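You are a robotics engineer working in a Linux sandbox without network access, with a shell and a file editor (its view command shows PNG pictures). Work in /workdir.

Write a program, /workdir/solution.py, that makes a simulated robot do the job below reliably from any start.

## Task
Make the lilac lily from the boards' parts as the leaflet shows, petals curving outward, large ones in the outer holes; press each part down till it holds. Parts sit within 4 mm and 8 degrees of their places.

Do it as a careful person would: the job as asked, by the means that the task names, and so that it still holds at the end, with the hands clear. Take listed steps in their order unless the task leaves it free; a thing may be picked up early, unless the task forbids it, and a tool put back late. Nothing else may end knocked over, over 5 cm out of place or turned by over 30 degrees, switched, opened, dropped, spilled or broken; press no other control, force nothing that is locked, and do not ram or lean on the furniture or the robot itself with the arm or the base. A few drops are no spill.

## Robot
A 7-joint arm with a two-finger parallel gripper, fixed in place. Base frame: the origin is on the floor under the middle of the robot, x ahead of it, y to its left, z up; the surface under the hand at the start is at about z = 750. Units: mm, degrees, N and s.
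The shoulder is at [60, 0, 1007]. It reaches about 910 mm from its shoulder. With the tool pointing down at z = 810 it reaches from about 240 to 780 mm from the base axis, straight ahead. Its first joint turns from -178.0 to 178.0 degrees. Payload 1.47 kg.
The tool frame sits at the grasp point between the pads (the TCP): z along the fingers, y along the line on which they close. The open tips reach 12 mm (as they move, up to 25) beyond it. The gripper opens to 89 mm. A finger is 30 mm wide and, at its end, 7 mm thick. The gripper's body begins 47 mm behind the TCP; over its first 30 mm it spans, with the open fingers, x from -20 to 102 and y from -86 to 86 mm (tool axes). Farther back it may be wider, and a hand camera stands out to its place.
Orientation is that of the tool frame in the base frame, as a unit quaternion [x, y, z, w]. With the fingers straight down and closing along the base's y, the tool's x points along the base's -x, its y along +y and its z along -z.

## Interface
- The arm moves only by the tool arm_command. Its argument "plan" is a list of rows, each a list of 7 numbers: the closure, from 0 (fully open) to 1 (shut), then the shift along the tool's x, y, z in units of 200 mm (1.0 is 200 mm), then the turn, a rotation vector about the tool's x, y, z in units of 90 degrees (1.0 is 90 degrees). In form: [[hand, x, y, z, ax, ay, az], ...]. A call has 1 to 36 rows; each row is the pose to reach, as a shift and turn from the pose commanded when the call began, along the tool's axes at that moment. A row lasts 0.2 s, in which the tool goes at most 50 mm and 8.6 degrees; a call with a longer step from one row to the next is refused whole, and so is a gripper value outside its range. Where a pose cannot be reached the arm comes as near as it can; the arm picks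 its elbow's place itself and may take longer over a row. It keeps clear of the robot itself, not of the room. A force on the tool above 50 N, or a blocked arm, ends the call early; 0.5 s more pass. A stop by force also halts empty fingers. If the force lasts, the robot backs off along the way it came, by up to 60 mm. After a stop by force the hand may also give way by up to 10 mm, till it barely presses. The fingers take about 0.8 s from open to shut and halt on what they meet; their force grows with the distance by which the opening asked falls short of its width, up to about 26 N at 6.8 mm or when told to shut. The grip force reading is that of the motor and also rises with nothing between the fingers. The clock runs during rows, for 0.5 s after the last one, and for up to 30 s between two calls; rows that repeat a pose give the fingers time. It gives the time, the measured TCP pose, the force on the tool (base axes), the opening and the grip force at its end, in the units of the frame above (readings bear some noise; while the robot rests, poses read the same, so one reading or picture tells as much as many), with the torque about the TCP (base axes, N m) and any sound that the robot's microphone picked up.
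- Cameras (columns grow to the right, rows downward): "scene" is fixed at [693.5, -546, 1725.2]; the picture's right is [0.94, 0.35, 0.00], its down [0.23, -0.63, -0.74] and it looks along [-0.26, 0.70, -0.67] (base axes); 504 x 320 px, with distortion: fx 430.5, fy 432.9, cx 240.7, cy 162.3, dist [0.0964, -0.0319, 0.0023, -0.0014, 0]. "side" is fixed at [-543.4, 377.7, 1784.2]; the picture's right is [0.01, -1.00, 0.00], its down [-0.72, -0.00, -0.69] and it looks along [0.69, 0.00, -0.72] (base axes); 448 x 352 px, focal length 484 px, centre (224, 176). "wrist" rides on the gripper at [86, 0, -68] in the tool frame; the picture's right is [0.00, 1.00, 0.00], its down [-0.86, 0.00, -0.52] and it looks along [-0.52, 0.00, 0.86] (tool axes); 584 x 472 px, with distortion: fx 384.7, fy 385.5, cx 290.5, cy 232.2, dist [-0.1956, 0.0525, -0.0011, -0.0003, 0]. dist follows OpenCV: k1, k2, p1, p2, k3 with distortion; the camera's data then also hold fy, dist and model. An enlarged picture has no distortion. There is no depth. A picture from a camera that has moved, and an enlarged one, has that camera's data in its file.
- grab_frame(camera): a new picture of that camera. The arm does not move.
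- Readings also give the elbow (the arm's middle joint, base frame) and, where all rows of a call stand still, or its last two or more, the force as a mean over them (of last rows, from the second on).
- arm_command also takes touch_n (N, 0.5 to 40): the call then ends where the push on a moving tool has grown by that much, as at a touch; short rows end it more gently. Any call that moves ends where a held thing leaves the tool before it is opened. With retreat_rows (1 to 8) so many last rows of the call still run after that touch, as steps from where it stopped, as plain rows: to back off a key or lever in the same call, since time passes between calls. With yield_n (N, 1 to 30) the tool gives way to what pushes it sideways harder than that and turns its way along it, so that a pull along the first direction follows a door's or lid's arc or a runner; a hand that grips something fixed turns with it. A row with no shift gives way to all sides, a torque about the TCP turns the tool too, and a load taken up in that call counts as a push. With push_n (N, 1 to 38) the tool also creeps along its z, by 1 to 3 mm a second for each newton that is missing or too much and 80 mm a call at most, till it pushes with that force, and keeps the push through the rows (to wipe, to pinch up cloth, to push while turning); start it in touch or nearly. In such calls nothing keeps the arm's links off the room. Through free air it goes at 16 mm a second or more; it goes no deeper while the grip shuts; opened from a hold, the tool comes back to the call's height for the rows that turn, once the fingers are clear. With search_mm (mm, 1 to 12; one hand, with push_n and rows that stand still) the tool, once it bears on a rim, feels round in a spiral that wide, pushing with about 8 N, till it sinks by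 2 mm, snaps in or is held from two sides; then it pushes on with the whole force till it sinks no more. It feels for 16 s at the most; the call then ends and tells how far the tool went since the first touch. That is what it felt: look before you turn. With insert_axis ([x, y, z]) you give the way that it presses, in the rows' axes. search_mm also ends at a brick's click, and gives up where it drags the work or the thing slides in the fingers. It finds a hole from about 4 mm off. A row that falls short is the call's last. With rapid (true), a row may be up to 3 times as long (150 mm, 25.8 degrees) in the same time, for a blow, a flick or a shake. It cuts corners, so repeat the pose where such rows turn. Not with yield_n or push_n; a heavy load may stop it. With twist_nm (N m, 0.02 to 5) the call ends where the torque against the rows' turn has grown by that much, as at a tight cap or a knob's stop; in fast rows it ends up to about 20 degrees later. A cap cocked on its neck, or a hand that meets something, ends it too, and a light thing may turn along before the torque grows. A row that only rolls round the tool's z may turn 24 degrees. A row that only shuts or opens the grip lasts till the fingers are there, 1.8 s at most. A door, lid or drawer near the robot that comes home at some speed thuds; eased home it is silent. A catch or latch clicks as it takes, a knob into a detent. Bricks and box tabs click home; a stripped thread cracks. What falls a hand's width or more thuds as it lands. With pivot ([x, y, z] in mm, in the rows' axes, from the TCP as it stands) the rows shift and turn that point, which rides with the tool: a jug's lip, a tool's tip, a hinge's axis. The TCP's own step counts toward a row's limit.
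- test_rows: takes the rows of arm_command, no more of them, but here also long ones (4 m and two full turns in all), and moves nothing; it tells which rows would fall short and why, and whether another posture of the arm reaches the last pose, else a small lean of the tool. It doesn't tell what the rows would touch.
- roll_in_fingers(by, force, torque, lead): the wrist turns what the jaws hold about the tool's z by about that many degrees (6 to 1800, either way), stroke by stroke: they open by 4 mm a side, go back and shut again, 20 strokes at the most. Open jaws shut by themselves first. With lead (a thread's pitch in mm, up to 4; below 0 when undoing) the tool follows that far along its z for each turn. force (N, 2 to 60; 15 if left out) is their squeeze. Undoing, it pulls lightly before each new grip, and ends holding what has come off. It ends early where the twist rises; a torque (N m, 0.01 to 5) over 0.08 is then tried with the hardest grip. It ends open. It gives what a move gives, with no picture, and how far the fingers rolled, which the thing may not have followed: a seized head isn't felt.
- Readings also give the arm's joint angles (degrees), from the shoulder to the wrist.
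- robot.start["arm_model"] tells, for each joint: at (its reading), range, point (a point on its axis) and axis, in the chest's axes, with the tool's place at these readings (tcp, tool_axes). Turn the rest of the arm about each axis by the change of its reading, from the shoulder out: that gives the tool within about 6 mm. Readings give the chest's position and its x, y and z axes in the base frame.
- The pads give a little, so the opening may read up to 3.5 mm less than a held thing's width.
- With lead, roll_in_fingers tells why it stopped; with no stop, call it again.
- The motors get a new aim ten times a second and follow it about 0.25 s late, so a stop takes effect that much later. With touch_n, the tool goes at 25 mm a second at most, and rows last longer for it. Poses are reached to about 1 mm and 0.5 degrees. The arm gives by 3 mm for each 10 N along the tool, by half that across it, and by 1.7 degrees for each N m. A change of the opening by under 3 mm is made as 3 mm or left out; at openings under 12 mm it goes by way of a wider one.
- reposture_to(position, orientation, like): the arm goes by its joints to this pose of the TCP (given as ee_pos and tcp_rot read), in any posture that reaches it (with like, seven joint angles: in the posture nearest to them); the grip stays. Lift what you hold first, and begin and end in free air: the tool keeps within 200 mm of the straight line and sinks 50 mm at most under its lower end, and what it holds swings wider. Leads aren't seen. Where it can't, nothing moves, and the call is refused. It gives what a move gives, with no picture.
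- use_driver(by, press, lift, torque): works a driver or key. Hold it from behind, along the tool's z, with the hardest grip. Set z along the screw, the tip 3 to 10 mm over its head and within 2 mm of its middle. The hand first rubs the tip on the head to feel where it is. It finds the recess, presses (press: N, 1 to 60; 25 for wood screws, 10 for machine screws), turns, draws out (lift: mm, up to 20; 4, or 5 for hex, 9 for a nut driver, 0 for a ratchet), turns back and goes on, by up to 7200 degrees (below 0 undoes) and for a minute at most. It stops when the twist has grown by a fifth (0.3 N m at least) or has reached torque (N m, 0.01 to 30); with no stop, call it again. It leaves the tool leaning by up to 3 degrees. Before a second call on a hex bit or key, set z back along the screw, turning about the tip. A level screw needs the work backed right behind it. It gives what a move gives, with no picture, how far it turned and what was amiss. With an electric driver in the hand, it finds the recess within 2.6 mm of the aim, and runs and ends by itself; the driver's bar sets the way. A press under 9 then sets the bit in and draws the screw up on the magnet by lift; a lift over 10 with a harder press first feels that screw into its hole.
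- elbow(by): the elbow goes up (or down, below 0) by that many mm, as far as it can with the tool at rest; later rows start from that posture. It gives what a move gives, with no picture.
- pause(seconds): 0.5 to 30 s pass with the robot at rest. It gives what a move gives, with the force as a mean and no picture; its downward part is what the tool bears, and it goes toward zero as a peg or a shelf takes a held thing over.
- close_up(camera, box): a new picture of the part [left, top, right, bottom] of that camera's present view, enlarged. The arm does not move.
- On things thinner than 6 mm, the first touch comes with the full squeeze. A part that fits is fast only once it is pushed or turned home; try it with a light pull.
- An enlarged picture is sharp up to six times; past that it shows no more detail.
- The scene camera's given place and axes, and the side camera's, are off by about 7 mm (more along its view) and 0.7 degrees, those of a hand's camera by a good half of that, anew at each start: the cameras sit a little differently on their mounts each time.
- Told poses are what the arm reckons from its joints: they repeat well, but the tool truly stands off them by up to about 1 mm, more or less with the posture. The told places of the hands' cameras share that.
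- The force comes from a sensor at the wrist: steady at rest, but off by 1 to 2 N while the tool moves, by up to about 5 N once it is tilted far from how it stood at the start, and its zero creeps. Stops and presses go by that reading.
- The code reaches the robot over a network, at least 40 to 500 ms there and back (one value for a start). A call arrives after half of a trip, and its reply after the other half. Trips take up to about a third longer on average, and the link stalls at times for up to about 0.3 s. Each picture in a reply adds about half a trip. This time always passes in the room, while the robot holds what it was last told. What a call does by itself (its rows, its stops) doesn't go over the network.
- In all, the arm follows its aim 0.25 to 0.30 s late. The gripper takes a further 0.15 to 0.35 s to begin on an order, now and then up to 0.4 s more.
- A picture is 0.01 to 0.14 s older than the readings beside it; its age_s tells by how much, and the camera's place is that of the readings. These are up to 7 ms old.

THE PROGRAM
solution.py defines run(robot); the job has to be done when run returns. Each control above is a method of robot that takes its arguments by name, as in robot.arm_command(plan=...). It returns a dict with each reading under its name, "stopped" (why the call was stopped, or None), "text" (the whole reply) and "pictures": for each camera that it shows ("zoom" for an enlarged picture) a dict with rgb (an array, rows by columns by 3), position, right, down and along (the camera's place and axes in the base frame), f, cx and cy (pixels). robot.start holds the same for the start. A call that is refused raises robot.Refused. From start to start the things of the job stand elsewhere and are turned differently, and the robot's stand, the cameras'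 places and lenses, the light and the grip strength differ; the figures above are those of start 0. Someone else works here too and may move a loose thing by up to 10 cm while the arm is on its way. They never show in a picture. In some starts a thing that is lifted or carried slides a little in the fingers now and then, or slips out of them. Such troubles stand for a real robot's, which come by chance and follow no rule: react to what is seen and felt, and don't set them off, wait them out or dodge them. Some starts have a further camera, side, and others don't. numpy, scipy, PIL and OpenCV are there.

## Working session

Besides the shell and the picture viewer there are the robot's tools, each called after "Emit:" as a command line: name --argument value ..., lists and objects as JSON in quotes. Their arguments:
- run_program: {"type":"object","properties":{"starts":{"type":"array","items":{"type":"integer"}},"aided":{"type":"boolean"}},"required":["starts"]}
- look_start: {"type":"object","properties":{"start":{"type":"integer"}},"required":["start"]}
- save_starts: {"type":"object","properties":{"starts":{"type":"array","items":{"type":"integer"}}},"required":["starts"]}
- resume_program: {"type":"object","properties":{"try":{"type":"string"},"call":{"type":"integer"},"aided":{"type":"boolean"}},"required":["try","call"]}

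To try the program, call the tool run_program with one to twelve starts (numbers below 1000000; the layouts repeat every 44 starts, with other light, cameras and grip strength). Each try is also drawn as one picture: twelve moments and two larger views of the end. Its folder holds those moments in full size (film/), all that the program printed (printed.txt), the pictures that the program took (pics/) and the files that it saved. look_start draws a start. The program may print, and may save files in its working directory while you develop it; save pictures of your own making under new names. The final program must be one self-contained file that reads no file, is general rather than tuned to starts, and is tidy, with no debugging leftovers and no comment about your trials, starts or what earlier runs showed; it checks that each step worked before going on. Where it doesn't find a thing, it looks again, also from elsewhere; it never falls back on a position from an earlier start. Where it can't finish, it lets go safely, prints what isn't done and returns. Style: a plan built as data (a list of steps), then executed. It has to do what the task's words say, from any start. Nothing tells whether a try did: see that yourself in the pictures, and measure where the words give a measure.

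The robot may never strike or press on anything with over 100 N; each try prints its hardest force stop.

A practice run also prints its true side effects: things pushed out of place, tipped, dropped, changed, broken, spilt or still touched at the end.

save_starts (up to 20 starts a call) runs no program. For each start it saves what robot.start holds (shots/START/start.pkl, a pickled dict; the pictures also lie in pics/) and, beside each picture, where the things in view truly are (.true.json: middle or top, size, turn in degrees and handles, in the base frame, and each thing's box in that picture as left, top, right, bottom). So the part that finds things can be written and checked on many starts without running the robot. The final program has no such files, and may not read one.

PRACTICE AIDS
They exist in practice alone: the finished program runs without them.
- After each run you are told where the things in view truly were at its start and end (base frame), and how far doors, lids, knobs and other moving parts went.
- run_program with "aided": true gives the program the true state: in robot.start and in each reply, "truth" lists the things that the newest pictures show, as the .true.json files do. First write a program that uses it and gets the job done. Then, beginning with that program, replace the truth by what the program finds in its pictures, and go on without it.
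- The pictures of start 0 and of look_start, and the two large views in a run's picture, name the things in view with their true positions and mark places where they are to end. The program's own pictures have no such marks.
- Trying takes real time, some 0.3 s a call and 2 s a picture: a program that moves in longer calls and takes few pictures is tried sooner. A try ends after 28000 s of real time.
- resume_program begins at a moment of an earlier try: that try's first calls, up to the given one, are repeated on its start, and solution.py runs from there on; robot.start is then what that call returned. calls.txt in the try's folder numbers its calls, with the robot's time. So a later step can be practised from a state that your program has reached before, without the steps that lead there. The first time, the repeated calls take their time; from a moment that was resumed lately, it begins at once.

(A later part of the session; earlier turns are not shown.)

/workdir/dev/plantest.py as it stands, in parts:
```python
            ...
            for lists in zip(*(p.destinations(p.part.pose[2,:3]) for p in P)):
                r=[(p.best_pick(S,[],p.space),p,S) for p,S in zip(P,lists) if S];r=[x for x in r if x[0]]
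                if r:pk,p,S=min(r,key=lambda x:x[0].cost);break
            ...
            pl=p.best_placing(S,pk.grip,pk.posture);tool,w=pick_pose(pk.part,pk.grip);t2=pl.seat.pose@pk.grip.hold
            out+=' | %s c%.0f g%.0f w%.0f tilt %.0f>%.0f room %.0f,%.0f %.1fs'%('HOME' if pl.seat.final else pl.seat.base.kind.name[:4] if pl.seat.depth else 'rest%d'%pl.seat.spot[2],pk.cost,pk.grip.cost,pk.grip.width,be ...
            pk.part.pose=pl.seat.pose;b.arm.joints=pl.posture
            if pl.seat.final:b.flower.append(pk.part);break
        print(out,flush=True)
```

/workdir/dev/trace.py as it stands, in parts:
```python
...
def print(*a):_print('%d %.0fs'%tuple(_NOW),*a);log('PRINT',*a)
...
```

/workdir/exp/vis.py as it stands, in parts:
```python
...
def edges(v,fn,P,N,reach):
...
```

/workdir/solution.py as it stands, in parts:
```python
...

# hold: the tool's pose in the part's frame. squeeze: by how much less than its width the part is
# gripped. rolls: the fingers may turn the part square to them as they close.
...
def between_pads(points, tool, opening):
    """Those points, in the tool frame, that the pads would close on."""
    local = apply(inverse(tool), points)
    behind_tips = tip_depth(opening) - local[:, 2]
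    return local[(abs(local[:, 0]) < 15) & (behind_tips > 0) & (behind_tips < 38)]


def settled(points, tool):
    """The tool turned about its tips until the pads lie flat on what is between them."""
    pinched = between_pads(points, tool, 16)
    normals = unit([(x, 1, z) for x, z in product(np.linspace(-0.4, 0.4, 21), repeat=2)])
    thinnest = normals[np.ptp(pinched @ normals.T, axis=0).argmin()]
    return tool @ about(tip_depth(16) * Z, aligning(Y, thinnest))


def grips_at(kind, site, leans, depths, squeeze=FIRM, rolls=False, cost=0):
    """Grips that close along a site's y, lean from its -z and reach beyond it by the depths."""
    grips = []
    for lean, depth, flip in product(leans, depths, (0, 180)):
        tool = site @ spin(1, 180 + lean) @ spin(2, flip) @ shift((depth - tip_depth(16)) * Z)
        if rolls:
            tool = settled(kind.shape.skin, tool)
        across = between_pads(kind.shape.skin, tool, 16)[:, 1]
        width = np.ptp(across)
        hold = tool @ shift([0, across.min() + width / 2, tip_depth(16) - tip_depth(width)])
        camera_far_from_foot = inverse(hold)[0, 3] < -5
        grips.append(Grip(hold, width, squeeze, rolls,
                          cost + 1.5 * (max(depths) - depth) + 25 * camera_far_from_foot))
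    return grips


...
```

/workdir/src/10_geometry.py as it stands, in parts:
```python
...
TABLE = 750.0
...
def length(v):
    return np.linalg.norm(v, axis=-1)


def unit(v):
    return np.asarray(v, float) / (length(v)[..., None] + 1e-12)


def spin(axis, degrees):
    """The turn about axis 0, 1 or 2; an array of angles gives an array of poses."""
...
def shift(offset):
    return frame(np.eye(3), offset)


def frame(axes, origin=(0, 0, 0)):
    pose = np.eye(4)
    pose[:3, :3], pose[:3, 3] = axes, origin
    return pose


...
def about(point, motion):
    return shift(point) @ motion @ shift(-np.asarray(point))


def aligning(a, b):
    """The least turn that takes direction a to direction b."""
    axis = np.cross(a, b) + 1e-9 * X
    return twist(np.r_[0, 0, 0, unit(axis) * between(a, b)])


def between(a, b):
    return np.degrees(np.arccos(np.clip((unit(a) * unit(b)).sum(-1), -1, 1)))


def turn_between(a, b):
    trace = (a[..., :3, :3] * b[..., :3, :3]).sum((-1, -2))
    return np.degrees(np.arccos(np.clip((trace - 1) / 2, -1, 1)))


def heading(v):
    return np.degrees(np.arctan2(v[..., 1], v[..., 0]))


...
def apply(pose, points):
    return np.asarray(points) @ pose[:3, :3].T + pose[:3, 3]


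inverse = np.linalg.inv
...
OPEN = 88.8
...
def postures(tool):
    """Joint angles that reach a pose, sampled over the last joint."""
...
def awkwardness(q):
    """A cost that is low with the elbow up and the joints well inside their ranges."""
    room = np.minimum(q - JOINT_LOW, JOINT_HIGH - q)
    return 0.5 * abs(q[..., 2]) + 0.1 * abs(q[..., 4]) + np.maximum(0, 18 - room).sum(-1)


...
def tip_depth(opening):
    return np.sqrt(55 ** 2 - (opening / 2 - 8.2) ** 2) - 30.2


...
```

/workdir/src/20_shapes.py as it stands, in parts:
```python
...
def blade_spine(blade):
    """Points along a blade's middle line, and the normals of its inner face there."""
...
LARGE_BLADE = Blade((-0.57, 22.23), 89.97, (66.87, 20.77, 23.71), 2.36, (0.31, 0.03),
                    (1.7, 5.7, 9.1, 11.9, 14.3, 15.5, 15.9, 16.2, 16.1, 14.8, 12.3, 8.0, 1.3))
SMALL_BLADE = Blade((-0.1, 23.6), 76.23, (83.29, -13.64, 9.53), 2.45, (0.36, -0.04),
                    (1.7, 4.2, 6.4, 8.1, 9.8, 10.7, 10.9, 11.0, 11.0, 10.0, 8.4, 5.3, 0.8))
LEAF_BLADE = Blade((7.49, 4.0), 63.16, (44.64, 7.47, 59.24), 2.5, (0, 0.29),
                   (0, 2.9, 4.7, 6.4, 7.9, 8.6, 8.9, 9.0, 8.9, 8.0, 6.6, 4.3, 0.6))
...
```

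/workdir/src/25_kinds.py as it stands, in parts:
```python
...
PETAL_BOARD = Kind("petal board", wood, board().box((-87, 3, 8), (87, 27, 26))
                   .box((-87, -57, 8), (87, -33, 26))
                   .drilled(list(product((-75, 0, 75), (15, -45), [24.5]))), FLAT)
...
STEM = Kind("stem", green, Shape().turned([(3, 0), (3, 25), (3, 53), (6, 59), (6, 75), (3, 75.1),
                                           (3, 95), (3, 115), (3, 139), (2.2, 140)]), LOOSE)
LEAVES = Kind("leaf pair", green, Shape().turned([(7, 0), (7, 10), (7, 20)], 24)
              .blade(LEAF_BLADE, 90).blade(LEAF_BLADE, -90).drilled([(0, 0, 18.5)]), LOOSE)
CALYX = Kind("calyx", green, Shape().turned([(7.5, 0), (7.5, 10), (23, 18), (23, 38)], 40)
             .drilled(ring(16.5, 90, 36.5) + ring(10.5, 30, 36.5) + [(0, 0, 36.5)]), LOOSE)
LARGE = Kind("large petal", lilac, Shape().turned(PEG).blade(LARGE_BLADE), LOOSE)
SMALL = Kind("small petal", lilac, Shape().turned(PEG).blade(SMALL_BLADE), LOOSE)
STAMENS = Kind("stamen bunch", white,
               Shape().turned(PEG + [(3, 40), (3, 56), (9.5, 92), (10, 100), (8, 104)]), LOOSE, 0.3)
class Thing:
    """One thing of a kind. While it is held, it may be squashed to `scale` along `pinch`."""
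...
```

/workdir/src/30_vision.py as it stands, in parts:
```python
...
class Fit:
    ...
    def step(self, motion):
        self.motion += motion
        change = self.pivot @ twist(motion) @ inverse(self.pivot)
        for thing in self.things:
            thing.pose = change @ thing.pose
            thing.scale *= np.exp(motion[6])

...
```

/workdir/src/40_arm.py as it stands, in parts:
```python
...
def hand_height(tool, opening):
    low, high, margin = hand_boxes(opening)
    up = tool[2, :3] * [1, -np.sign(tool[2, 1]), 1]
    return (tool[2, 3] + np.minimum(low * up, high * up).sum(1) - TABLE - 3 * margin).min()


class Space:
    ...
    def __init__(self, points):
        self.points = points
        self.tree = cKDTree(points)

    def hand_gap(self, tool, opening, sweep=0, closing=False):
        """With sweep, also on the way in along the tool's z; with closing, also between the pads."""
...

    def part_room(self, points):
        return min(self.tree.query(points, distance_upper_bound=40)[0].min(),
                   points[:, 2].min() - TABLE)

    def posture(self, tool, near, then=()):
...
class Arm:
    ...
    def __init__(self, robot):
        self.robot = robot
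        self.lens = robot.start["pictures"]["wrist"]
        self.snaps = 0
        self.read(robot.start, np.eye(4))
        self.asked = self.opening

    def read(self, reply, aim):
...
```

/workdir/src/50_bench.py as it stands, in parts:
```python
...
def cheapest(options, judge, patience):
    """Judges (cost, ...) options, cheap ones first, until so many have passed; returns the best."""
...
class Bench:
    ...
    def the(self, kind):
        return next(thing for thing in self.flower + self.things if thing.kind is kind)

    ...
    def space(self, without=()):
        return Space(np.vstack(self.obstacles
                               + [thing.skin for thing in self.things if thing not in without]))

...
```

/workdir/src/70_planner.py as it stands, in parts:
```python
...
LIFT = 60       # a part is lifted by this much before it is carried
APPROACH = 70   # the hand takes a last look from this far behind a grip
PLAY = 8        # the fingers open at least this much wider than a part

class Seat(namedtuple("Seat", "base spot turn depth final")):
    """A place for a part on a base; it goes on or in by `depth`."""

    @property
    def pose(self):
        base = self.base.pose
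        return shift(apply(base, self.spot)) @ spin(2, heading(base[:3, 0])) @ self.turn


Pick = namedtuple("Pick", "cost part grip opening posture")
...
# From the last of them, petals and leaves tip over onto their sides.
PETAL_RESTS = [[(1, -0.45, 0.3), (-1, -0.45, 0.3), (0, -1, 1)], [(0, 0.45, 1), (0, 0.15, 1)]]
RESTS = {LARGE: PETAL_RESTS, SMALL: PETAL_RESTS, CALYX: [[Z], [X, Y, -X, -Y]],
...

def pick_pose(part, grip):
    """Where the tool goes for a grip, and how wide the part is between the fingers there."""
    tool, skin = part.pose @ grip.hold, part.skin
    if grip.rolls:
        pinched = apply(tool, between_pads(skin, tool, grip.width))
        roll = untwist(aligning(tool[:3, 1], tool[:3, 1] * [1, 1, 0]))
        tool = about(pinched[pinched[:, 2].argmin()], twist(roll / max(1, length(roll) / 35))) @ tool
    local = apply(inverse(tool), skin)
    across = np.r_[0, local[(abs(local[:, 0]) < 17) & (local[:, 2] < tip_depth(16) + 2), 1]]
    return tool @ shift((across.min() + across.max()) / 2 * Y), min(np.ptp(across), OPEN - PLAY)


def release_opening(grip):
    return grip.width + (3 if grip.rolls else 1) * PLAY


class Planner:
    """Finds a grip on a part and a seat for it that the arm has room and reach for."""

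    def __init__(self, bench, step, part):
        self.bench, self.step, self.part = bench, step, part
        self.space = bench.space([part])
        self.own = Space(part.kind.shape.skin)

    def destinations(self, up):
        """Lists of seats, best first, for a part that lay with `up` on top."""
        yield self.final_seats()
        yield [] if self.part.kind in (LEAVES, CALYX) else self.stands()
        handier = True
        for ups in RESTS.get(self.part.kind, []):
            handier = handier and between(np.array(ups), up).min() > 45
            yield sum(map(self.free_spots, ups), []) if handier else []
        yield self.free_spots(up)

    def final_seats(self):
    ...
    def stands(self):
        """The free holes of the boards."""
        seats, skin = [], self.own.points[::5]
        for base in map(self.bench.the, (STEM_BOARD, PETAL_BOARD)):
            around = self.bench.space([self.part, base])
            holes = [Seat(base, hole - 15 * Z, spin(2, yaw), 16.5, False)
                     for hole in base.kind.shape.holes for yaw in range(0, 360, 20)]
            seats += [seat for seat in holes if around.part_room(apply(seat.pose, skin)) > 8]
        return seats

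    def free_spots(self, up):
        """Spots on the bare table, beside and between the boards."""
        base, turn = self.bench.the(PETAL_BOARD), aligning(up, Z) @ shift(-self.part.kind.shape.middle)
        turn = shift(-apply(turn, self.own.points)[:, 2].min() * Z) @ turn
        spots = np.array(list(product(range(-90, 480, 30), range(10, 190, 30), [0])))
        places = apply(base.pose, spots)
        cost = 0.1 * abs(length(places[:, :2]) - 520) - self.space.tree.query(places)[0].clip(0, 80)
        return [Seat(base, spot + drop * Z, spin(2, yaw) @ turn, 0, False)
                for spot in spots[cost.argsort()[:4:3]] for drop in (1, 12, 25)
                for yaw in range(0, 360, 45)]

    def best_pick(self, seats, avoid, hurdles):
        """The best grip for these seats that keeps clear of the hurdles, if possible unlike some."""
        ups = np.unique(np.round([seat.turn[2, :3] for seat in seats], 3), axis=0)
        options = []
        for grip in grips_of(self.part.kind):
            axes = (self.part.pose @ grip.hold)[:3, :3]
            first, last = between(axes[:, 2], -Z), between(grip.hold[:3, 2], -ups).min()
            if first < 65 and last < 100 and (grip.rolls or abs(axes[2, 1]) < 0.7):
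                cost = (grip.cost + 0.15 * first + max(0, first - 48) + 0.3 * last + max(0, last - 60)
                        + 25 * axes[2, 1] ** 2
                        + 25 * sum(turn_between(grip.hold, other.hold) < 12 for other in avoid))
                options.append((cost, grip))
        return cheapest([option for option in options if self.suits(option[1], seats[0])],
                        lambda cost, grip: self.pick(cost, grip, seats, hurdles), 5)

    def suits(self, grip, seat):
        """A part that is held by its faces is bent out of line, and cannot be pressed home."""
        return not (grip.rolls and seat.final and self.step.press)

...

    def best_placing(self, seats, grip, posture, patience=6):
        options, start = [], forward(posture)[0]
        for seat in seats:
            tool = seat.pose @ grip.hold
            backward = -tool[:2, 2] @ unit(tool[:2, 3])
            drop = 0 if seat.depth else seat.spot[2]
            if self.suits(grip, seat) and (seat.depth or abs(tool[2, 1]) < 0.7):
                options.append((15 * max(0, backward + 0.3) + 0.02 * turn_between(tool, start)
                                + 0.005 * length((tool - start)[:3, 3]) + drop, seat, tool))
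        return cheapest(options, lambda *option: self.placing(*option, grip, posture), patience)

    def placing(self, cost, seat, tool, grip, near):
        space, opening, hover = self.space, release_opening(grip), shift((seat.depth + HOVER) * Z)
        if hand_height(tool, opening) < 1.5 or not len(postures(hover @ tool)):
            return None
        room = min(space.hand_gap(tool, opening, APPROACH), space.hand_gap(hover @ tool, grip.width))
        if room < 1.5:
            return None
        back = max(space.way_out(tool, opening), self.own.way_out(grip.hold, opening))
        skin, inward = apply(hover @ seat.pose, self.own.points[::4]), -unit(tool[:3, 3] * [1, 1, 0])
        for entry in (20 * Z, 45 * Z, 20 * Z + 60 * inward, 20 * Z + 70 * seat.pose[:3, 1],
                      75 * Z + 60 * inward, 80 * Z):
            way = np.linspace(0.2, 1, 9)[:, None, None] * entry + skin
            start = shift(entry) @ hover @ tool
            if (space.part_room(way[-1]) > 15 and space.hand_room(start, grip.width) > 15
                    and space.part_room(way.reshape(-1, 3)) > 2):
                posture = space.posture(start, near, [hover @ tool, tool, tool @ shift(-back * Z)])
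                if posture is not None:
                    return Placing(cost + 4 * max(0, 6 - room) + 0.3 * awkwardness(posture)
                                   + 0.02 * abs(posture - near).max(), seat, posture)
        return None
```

```bash
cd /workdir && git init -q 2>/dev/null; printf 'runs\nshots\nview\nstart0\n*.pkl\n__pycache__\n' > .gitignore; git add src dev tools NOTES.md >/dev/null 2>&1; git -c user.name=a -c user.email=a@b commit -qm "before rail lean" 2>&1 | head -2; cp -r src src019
cat > src/60_grips.py <<'E'

# ---------------------------------------------------------------- ways to hold the parts

# hold: the tool's pose in the part's frame. shut: the opening that is asked for.
# rolls: the fingers may turn the part square to them as they close.
Grip = namedtuple("Grip", "hold width shut rolls cost")
BLADES = {LARGE: LARGE_BLADE, SMALL: SMALL_BLADE}


def between_pads(points, tool, opening):
    """Those points, in the tool frame, that the pads would close on."""
    local = apply(inverse(tool), points)
    behind_tips = tip_depth(opening) - local[:, 2]
    return local[(abs(local[:, 0]) < 15) & (behind_tips > 0) & (behind_tips < 38)]


def settled(points, tool):
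    """The tool turned about its tips until the pads lie flat on what is between them."""
    pinched = between_pads(points, tool, 16)
    normals = unit([(x, 1, z) for x, z in product(np.linspace(-0.4, 0.4, 21), repeat=2)])
    thinnest = normals[np.ptp(pinched @ normals.T, axis=0).argmin()]
    return tool @ about(tip_depth(16) * Z, aligning(Y, thinnest))


def grips_at(kind, site, leans, depths, shut=0, rolls=False, cost=0):
    """Grips that close along a site's y, lean from its -z and reach beyond it by the depths."""
    grips = []
    for lean, depth, flip in product(leans, depths, (0, 180)):
        tool = site @ spin(1, 180 + lean) @ spin(2, flip) @ shift((depth - tip_depth(16)) * Z)
        if rolls:
            tool = settled(kind.shape.skin, tool)
        across = between_pads(kind.shape.skin, tool, 16)[:, 1]
        width = np.ptp(across)
        hold = tool @ shift([0, across.min() + width / 2, tip_depth(16) - tip_depth(width)])
        grips.append(Grip(hold, width, shut, rolls, cost + 1.5 * (max(depths) - depth)))
    return grips


def face_site(blade, station):
    spine, normal = blade_spine(blade)
    return shift(spine[station]) @ aligning(-Y, normal[station])


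def edge_site(blade, station):
    return shift(apply(face_site(blade, station), -4 * Y)) @ spin(2, 90)


def both_ways(*angles):
    return sorted({sign * angle for angle in angles for sign in (1, -1)})


def round_grips(kind, height, leans, depths, **how):
    return [grip for yaw in range(0, 180, 15) for grip in grips_at(
        kind, shift(height * Z) @ spin(2, yaw), both_ways(*leans), depths, **how)]


def petal_grips(kind, edges):
    grips = round_grips(kind, 10, (90, 110, 135), (3, 6), shut=3, cost=35)
    for station in (2, 4, 6, 7, 9):
        grips += grips_at(kind, face_site(BLADES[kind], station), both_ways(65, 90, 115),
                          range(-4, 9, 3), shut=5, rolls=True, cost=5 * abs(station - 6.5))
    for station in edges:
        grips += grips_at(kind, edge_site(BLADES[kind], station), range(-150, 151, 15), (2, 5, 8, 11),
                          cost=6 * abs(station - 7))
    return grips


def leaf_grips():
    """The leaf pair is held lightly, as its bore closes in a firm grip."""
    grips = grips_at(LEAVES, shift(10 * Z), both_ways(0, 15, 30, 45, 150, 180), (-4, -1, 2, 5), shut=12.2)
    for yaw in (90, -90):
        grips += grips_at(LEAVES, spin(2, yaw) @ edge_site(LEAF_BLADE, 6),
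                          both_ways(0, 15, 30, 45, 150, 180), (3, 6, 9, 12), shut=20, cost=10)
        grips += grips_at(LEAVES, spin(2, yaw) @ face_site(LEAF_BLADE, 5), both_ways(70, 90),
                          (0, 3, 6, 9), shut=5.5, rolls=True, cost=20)
    return grips


GRIP_MAKERS = {
    STEM: lambda: (round_grips(STEM, 122, (0, 15, 30), [12])
                   + round_grips(STEM, 67, (45, 55, 65), range(-4, 9, 2), cost=15)),
    LEAVES: leaf_grips,
    CALYX: lambda: round_grips(CALYX, 28, (0, 15, 30, 45, 60, 90, 135, 180), (5, 9)),
    LARGE: lambda: petal_grips(LARGE, (4, 6, 7, 8, 9)),
    SMALL: lambda: petal_grips(SMALL, (5, 7, 8, 9)),
    STAMENS: lambda: round_grips(STAMENS, 92, (0, 15, 30, 45, 55), range(-3, 13, 3))}


@lru_cache
def grips_of(kind):
    return GRIP_MAKERS[kind]()

E
python - <<'E'
import re
p='/workdir/src/70_planner.py';s=open(p).read()
s=s.replace('''class Seat(namedtuple("Seat", "base spot turn depth final")):
    """A place for a part on a base; it goes on or in by `depth`."""
''','''class Seat(namedtuple("Seat", "base spot turn depth final cost rest", defaults=[0, False, 0, None])):
    """A place for a part on a base. It goes on or in by `depth`, or tips over into the seat `rest`."""
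''')
s=s.replace('''PETAL_RESTS = [[(1, -0.45, 0.3), (-1, -0.45, 0.3), (0, -1, 1)], [(0, 0.45, 1), (0, 0.15, 1)]]''',
'''PETAL_RESTS = [[(1, -0.45, 0.3), (-1, -0.45, 0.3), (0, -1, 0.6)],
               [(side * x, y, z) for side in (1, -1)
                for x, y, z in ((1, 0.3, -0.1), (0.8, 0.4, 0.5), (0.5, 0.3, 0.8))]]''')
s=s.replace("length(roll) / 35","length(roll) / 50")
s=s.replace('''        handier = True
''','''        yield self.saddles() if self.part.kind in BLADES else []
        handier = True
''')
s=s.replace("Seat(base, hole - 15 * Z, spin(2, yaw), 16.5, False)","Seat(base, hole - 15 * Z, spin(2, yaw), 16.5)")
s=s.replace('''    def free_spots(self, up):''','''    def saddles(self):
        """Places on edge across the rails. From there a petal tips into an arch with both edges free."""
        base, skin, seats = self.bench.the(PETAL_BOARD), self.own.points[::3], []
        around, spine = self.bench.space([self.part, base]), blade_spine(BLADES[self.part.kind])[0]
        for (y, yaw, first), x in product(SADDLES, range(-60, 61, 20)):
            low, high = spine[first], spine[first + 3]
            arch = aligning(high - low, Y) @ shift(-(low + high) / 2)
            rest = Seat(base, np.array([x, y, RAIL_TOP + 2.5]), spin(2, yaw) @ arch)
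            room = around.part_room(apply(rest.pose, skin), on_table=True)
            for roll in both_ways(45, 60, 75) if room > 8 else []:
                turn = spin(2, yaw) @ spin(1, roll) @ arch
                points = apply(turn, skin)
                height = RAIL_TOP + 2 - points[abs(points[:, 1]) < 13, 2].min()
                seats.append(Seat(base, np.array([x, y, height]), turn, rest=rest,
                                  cost=0.3 * (abs(roll) - 45) + 0.05 * abs(x) + max(0, 35 - room)))
        return seats

    def free_spots(self, up):''')
s=s.replace("spin(2, yaw) @ turn, 0, False)","spin(2, yaw) @ turn, cost=drop)")
s=s.replace('''

def pick_pose''','''
RAIL_TOP = 26
# A rail's y on the board, the way the petal points, and the first station of its blade on the rail.
SADDLES = [(15, 0, 2), (-45, 180, 2), (15, 180, 4), (-45, 0, 4)]


def pick_pose''',1)
s=s.replace('''        """A part that is held by its faces is bent out of line, and cannot be pressed home."""
        return not (grip.rolls and seat.final and self.step.press)''','''        """A petal that is held by its faces is bent, and would spring out of a hole."""
        return not (grip.rolls and seat.depth and self.step.press)''')
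s=s.replace('''                        + 25 * axes[2, 1] ** 2
''','''                        + 25 * axes[2, 1] ** 2 + 25 * (seats[0].depth and hides_foot(grip))
''')
s=s.replace('''def release_opening''','''def hides_foot(grip):
    """Whether the fingers are between the camera and the part's lower end."""
    return grip.hold[:3, 0] @ grip.hold[:3, 3] > 5


def release_opening''')
s=s.replace('''            drop = 0 if seat.depth else seat.spot[2]
''','').replace("abs(tool[2, 1]) < 0.7):\n                options","abs(tool[2, 1]) < 0.85):\n                options").replace("+ drop, seat, tool","+ seat.cost, seat, tool")
s=s.replace('''                if posture is not None:
                    return Placing''','''                if posture is not None and self.leads_on(seat.rest):
                    return Placing''')
s+='''
    def leads_on(self, rest):
        """Whether the part could be taken to a hole from a rest."""
        if rest and id(rest) not in self.prospects:
            ahead = Planner(self.bench, self.step, Thing(self.part.kind, rest.pose), self.space)
            self.prospects[id(rest)] = ahead.best_pick(ahead.final_seats(), [], self.space, 1)
        return not rest or self.prospects[id(rest)]
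'''
s=s.replace('''    def __init__(self, bench, step, part):
        self.bench, self.step, self.part = bench, step, part
        self.space = bench.space([part])
''','''    def __init__(self, bench, step, part, space=None):
        self.bench, self.step, self.part = bench, step, part
        self.space = space or bench.space([part])
        self.prospects = {}
''').replace("def best_pick(self, seats, avoid, hurdles):","def best_pick(self, seats, avoid, hurdles, patience=5):").replace("seats, hurdles), 5)","seats, hurdles), patience)")
open(p,'w').write(s)
p='/workdir/src/40_arm.py';s=open(p).read()
s=s.replace('''    def part_room(self, points):
        return min(self.tree.query(points, distance_upper_bound=40)[0].min(),
                   points[:, 2].min() - TABLE)
''','''    def part_gap(self, points):
        return self.tree.query(points, distance_upper_bound=40)[0].min(initial=40)

    def part_room(self, points):
        return min(self.part_gap(points), points[:, 2].min() - TABLE)
''')
open(p,'w').write(s)
p='/workdir/src/70_planner.py';s=open(p).read()
s=s.replace("around.part_room(apply(rest.pose, skin), on_table=True)","around.part_gap(apply(rest.pose, skin))").replace("around.part_room(apply(seat","around.part_gap(apply(seat")
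open(p,'w').write(s)
p='/workdir/dev/plantest.py';s=open(p).read()
s=s.replace("else 'rest%d'%pl.seat.spot[2]","else 'rail%s%.0f'%(pl.seat.spot[:2],heading(pl.seat.rest.turn[:3,0])) if pl.seat.rest else 'rest%d'%pl.seat.spot[2]")
s=s.replace("pk.part.pose=pl.seat.pose;","pk.part.pose=(pl.seat.rest or pl.seat).pose\n            if not pl.seat.depth and not pl.seat.rest and pk.part.kind in BLADES:\n                u=np.array([.9,-.26,.34] if pk.part.kind is LARGE else [.84,-.5,.22])*[np.sign(pk.part.pose[2,0]+1e-6),1,1];pk.part.pose=about(pk.part.middle,aligning(pk.part.pose[:3,:3]@u,Z))@pk.part.pose;pk.part.pose[2,3]+=TABLE-pk.part.skin[:,2].min()\n            ")
s=s.replace("        print(out,flush=True)","        if 'FAIL' in out or step.part in BLADES or time.time()-t0>3:print(out,flush=True)")
open(p,'w').write(s)
E
export OMP_NUM_THREADS=1; (python dev/plantest.py 0 4 6 > /tmp/a.txt 2>&1 &  python dev/plantest.py 7 10 13 > /tmp/b.txt 2>&1; wait); cat /tmp/a.txt /tmp/b.txt
```

```text
bash: line 101: git: command not found
Still running in the background as job /tmp/bash_jobs.1000/387f18686f4d (pid 4000).
```

```bash
cat /tmp/a.txt /tmp/b.txt; kill -- -$(cat /tmp/bash_jobs.1000/387f18686f4d/pid); rm /workdir/.gitignore
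```

```text
== 0 holder at 527
large | rail[60. 15.]180 c42 g7 w8 tilt 16>11 room 6,6 3.8s | HOME c35 g14 w37 tilt 12>30 room 5,20 1.0s
large | rail[40. 15.]180 c31 g7 w9 tilt 9>10 room 6,6 2.7s | HOME c38 g14 w37 tilt 42>0 room 4,20 0.8s
large | rail[60. 15.]0 c57 g16 w8 tilt 9>20 room 2,5 1.9s | HOME c43 g6 w37 tilt 9>45 room 4,6 0.2s
small | rail[-20. -45.]180 c36 g2 w10 tilt 3>7 room 11,4 2.7s | HOME c49 g9 w27 tilt 47>30 room 6,4 0.3s
small | rail[ 0. 15.]180 c39 g2 w10 tilt 6>6 room 4,4 3.2s | HOME c55 g21 w27 tilt 39>30 room 5,8 0.3s
small | rail[ 0. 15.]180 c41 g2 w9 tilt 1>6 room 20,4 1.5s | HOME c60 g21 w27 tilt 39>30 room 5,8 0.3s
== 4 holder at 703
leaf  | FAIL [[-0.0, -0.01, 1.0]] 0.4s
large | HOME c26 g0 w37 tilt 11>15 room 20,20 0.4s
large | rail[ 0. 15.]0 c34 g2 w10 tilt 0>6 room 2,8 2.2s | HOME c42 g6 w37 tilt 9>45 room 4,6 0.4s
large | rail[ 0. 15.]180 c110 g35 w8 tilt 55>50 room 20,3 5.6s | HOME c45 g20 w37 tilt 42>0 room 7,20 0.5s
small | peta c125 g26 w26 tilt 15>90 room 4,14 0.5s | HOME c38 g16 w27 tilt 0>0 room 20,4 0.4s
small | rail[  0. -45.]0 c45 g2 w9 tilt 4>6 room 3,4 6.4s | HOME c56 g21 w27 tilt 39>30 room 5,8 0.4s
== 7 holder at 706
large | rail[-60.  15.]180 c27 g2 w10 tilt 5>4 room 9,9 2.4s | HOME c35 g14 w37 tilt 12>30 room 5,20 0.3s
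large | rail[-60.  15.]180 c27 g2 w10 tilt 2>4 room 20,9 1.5s | HOME c36 g14 w37 tilt 12>30 room 5,20 0.3s
large | rail[ 0. 15.]180 c33 g7 w9 tilt 7>10 room 5,6 1.0s | HOME c39 g14 w37 tilt 42>0 room 4,20 0.4s
small | rail[ 0. 15.]180 c36 g2 w10 tilt 3>6 room 6,4 3.8s | HOME c50 g20 w27 tilt 39>30 room 5,8 0.4s
```

```bash
cd /workdir && python - <<'E'
p='/workdir/src/70_planner.py';s=open(p).read()
a=s.index("    def saddles(self):");b=s.index("    def free_spots")
s=s[:a]+'''    def arches(self):
        """Free places where a petal would arch over a rail, and could be taken home by its edges."""
        base, kind, seats = self.bench.the(PETAL_BOARD), self.part.kind, self.final_seats()
        around, spine = self.bench.space([self.part, base]), blade_spine(BLADES[kind])[0]

        def judge(cost, rest):
            pick = self.best_pick(seats, Thing(kind, rest.pose), patience=1, budget=75)
            return pick and rest._replace(cost=cost + pick.cost)

        for y, yaw, first in ARCHES:
            low, high = spine[first], spine[first + 3]
            turn = spin(2, yaw) @ aligning(high - low, Y) @ shift(-(low + high) / 2)
            rests = [Seat(base, np.array([x, y, RAIL_TOP + 2.5]), turn) for x in range(-60, 61, 20)]
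            gaps = [around.part_gap(apply(rest.pose, self.own.points[::3])) for rest in rests]
            yield cheapest([(0.05 * abs(rest.spot[0]) + 40 - gap, rest)
                            for rest, gap in zip(rests, gaps) if gap > 8], judge, 1)

    def over_rails(self):
        """Places on edge across a rail, from which a petal tips over into an arch."""
        seats = []
        for rest, roll in product(filter(None, self.arches()), both_ways(45, 60, 75)):
            turn = spin(1, roll) @ rest.turn
            points = apply(turn, self.own.points)
            spot = np.r_[rest.spot[:2], RAIL_TOP + 2 - points[abs(points[:, 1]) < 13, 2].min()]
            seats.append(Seat(rest.base, spot, turn, cost=rest.cost + 0.8 * abs(roll) - 70, rest=rest))
        return seats

'''+s[b:]
s=s.replace("self.saddles()","self.over_rails()").replace("SADDLES","ARCHES")
s=s[:s.index("\n    def leads_on")]
s=s.replace(" and self.leads_on(seat.rest)","")
s=s.replace("part, space=None):","part):").replace("space or bench.space([part])","bench.space([part])").replace("        self.prospects = {}\n","        self.homeless = set()\n")
a=s.index("    def best_pick");b=s.index("    def best_placing")
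s=s[:a]+'''    def best_pick(self, seats, part, avoid=(), patience=4, budget=200):
        """The best grip on the part for these seats, if possible unlike those to avoid."""
        ups = np.unique(np.round([seat.turn[2, :3] for seat in seats], 3), axis=0)
        grips = [grip for grip in grips_of(part.kind) if self.suits(grip, seats[0])]
        holds, rolls = np.array([grip.hold for grip in grips]), [grip.rolls for grip in grips]
        tools = part.pose @ holds
        first, slant = between(tools[:, :3, 2], -Z), abs(tools[:, 2, 1])
        last = between(holds[:, None, :3, 2], -ups).min(1)
        hides_foot = (holds[:, :3, 0] * holds[:, :3, 3]).sum(1) > 5
        costs = ([grip.cost for grip in grips] + 0.15 * first + (first - 48).clip(0) + 0.3 * last
                 + (last - 60).clip(0) + 25 * slant ** 2 + 25 * hides_foot * bool(seats[0].depth)
                 + 25 * sum(turn_between(holds, other.hold) < 12 for other in avoid))
        usable = (first < 65) & (last < 100) & (rolls | (slant < 0.7)) & (costs < budget)
        self.trials = 0
        return cheapest([(costs[k], grips[k]) for k in np.flatnonzero(usable)],
                        lambda cost, grip: self.pick(cost, grip, part, seats), patience)

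    def suits(self, grip, seat):
        """A petal that is held by its faces is bent, and would spring out of a hole."""
        return not (grip.rolls and seat.depth and self.step.press)

    def pick(self, cost, grip, part, seats):
        if self.trials > 600 or (seats[0].final and id(grip) in self.homeless):
            return None
        space, (tool, width) = self.space, pick_pose(part, grip)
        opening, shut, joints = width + PLAY, 0.7 * grip.width, self.bench.arm.joints
        if min(hand_height(tool, opening), hand_height(tool, shut)) < 1.5:
            return None
        room = space.hand_gap(tool, opening, APPROACH, closing=True)
        if (room < 1.5 or space.hand_gap(tool, shut) < 1.5
                or self.own.hand_gap(inverse(part.pose) @ tool, opening) < 1.5):
            return None
        posture = space.posture(tool @ shift(-APPROACH * Z), joints, [tool, shift(LIFT * Z) @ tool])
        if posture is None:
            return None
        placing = self.best_placing(seats, grip, posture, 2)
        if not placing:
            self.homeless.update([id(grip)] * seats[0].final)
            return None
        cost += (2 * max(0, 4 - room) + 0.3 * awkwardness(posture) + 0.02 * abs(posture - joints).max()
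                 + placing.cost)
        wider = min(OPEN, opening + 6)
        has_room = space.hand_gap(tool, wider, APPROACH) >= min(room, 4) and hand_height(tool, wider) > 1
        return Pick(cost, part, grip, wider if has_room else opening, posture)

'''+s[b:]
s=s.replace('''        if hand_height(tool, opening) < 1.5 or not len(postures(hover @ tool)):
            return None
        room = min(space.hand_gap(tool, opening, APPROACH), space.hand_gap(hover @ tool, grip.width))
        if room < 1.5:
            return None
''','''        if hand_height(tool, opening) < 1.5:
            return None
        self.trials += 1
        room = space.hand_gap(tool, opening, APPROACH)
        if (room < 1.5 or space.hand_gap(hover @ tool, grip.width) < 1.5
                or space.posture(hover @ tool, near, [tool]) is None):
            return None
''')
open(p,'w').write(s)
p='/workdir/dev/plantest.py';s=open(p).read()
s=s.replace("p.best_pick(S,[],p.space)","p.best_pick(S,p.part)")
open(p,'w').write(s)
E
export OMP_NUM_THREADS=1; (timeout 300 python -m cProfile -s cumtime dev/plantest.py 7 > /tmp/a.txt 2>&1 &  timeout 300 python dev/plantest.py 4 6 > /tmp/b.txt 2>&1; wait); head -32 /tmp/a.txt; cat /tmp/b.txt
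```

```text
== 7 holder at 706
large | rail[ 0. 15.]180 c40 g7 w9 tilt 7>10 room 5,7 1.3s | HOME c36 g14 w37 tilt 42>0 room 4,20 0.2s
large | rail[ 0. 15.]180 c42 g2 w10 tilt 5>4 room 9,9 0.8s | HOME c34 g14 w37 tilt 12>30 room 5,20 0.3s
large | rail[ 0. 15.]180 c52 g2 w10 tilt 2>4 room 20,9 0.4s | HOME c35 g14 w37 tilt 12>30 room 5,20 0.2s
small | rail[ 0. 15.]180 c68 g2 w10 tilt 3>6 room 6,4 2.7s | HOME c50 g15 w27 tilt 39>30 room 2,5 0.3s
small | rest25 c93 g40 w6 tilt 14>58 room 16,8 8.4s | rest1 c27 g12 w7 tilt 0>15 room 20,6 8.2s | rest1 c24 g12 w7 tilt 0>15 room 20,6 8.6s | rest1 c24 g12 w7 tilt 0>15 room 20,6 8.9s
small | rest1 c24 g12 w7 tilt 0>15 room 20,6 8.7s | rest1 c24 g12 w7 tilt 0>15 room 20,6 8.9s | rest1 c24 g12 w7 tilt 0>15 room 20,6 8.8s | rest1 c24 g12 w7 tilt 0>15 room 20,6 9.0s
         20424195 function calls (20407480 primitive calls) in 81.801 seconds

   Ordered by: cumulative time

   ncalls  tottime  percall  cumtime  percall filename:lineno(function)
    389/1    0.003    0.000   81.805   81.805 {built-in method builtins.exec}
        1    0.008    0.008   81.805   81.805 plantest.py:1(<module>)
      563    0.270    0.000   79.973    0.142 70_planner.py:133(best_pick)
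 2288/218    0.174    0.000   79.745    0.366 50_bench.py:33(cheapest)
    78860    0.034    0.000   78.429    0.001 70_planner.py:148(<lambda>)
    78860    0.248    0.000   78.395    0.001 70_planner.py:154(pick)
      182    0.001    0.000   70.387    0.387 70_planner.py:65(destinations)
       25    0.002    0.000   69.876    2.795 70_planner.py:112(over_rails)
      125    0.004    0.000   69.870    0.559 70_planner.py:95(arches)
      468    0.010    0.000   69.696    0.149 70_planner.py:100(judge)
    56961   23.073    0.000   59.458    0.001 40_arm.py:24(hand_gap)
   995544   36.465    0.000   36.465    0.000 {method 'reduce' of 'numpy.ufunc' objects}
   180807    0.084    0.000   26.701    0.000 {method 'max' of 'numpy.ndarray' objects}
   180807    0.046    0.000   26.617    0.000 _methods.py:41(_amax)
     1625    0.087    0.000   12.905    0.008 70_planner.py:178(best_placing)
     7248    0.010    0.000   12.116    0.002 70_planner.py:186(<lambda>)
     7248    0.054    0.000   12.106    0.002 70_planner.py:188(placing)
     9261    0.117    0.000   11.478    0.001 40_arm.py:59(posture)
   119024    0.038    0.000    8.836    0.000 _methods.py:66(_all)
    64445    0.037    0.000    8.798    0.000 {method 'all' of 'numpy.ndarray' objects}
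== 4 holder at 703
leaf  | FAIL [[-0.0, -0.01, 1.0]] 0.4s
large | HOME c26 g0 w37 tilt 11>15 room 20,20 0.5s
large | rail[ 0. 15.]180 c57 g2 w10 tilt 0>4 room 2,9 1.5s | HOME c37 g14 w37 tilt 27>15 room 5,20 0.3s
large | rail[ 0. 15.]180 c129 g40 w7 tilt 55>50 room 20,6 3.5s | HOME c45 g20 w37 tilt 42>0 room 7,20 0.5s
small | peta c125 g26 w26 tilt 15>90 room 4,14 0.5s | HOME c41 g12 w27 tilt 0>0 room 20,2 0.3s
small | rail[  0. -45.]0 c80 g7 w10 tilt 0>4 room 6,8 3.9s | HOME c56 g21 w27 tilt 39>30 room 5,8 0.3s
small | rest1 c55 g32 w7 tilt 11>19 room 3,4 4.5s | rest12 c31 g7 w10 tilt 4>16 room 20,14 4.2s | rest12 c31 g7 w10 tilt 4>16 room 20,14 4.3s | rest12 c31 g7 w10 tilt 4>16 room 20,14 4.5s
stame | stem c9 g0 w20 tilt 1>0 room 20,20 14.6s | stem c7 g0 w20 tilt 0>0 room 20,20 14.6s | stem c6 g0 w20 tilt 0>0 room 20,20 14.6s | stem c6 g0 w20 tilt 0>0 room 20,20 14.8s
== 6 holder at 613
large | rail[-20.  15.]0 c38 g7 w9 tilt 9>12 room 13,6 1.6s | HOME c30 g4 w37 tilt 39>15 room 4,20 0.3s
large | rail[-20.  15.]0 c56 g12 w8 tilt 13>14 room 5,9 1.0s | HOME c36 g4 w37 tilt 39>15 room 4,20 0.2s
large | rail[ 40. -45.]0 c162 g40 w7 tilt 45>63 room 4,5 0.5s | HOME c43 g14 w37 tilt 42>0 room 4,20 0.2s
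small | rail[  0. -45.]0 c72 g16 w8 tilt 5>9 room 5,9 2.5s | HOME c56 g14 w27 tilt 39>30 room 2,5 0.3s
small | rail[ 0. 15.]0 c82 g2 w10 tilt 3>7 room 20,4 1.6s | HOME c60 g10 w27 tilt 47>30 room 4,4 0.4s
small | FAIL [[-0.65, -0.73, 0.21]] 3.4s
```

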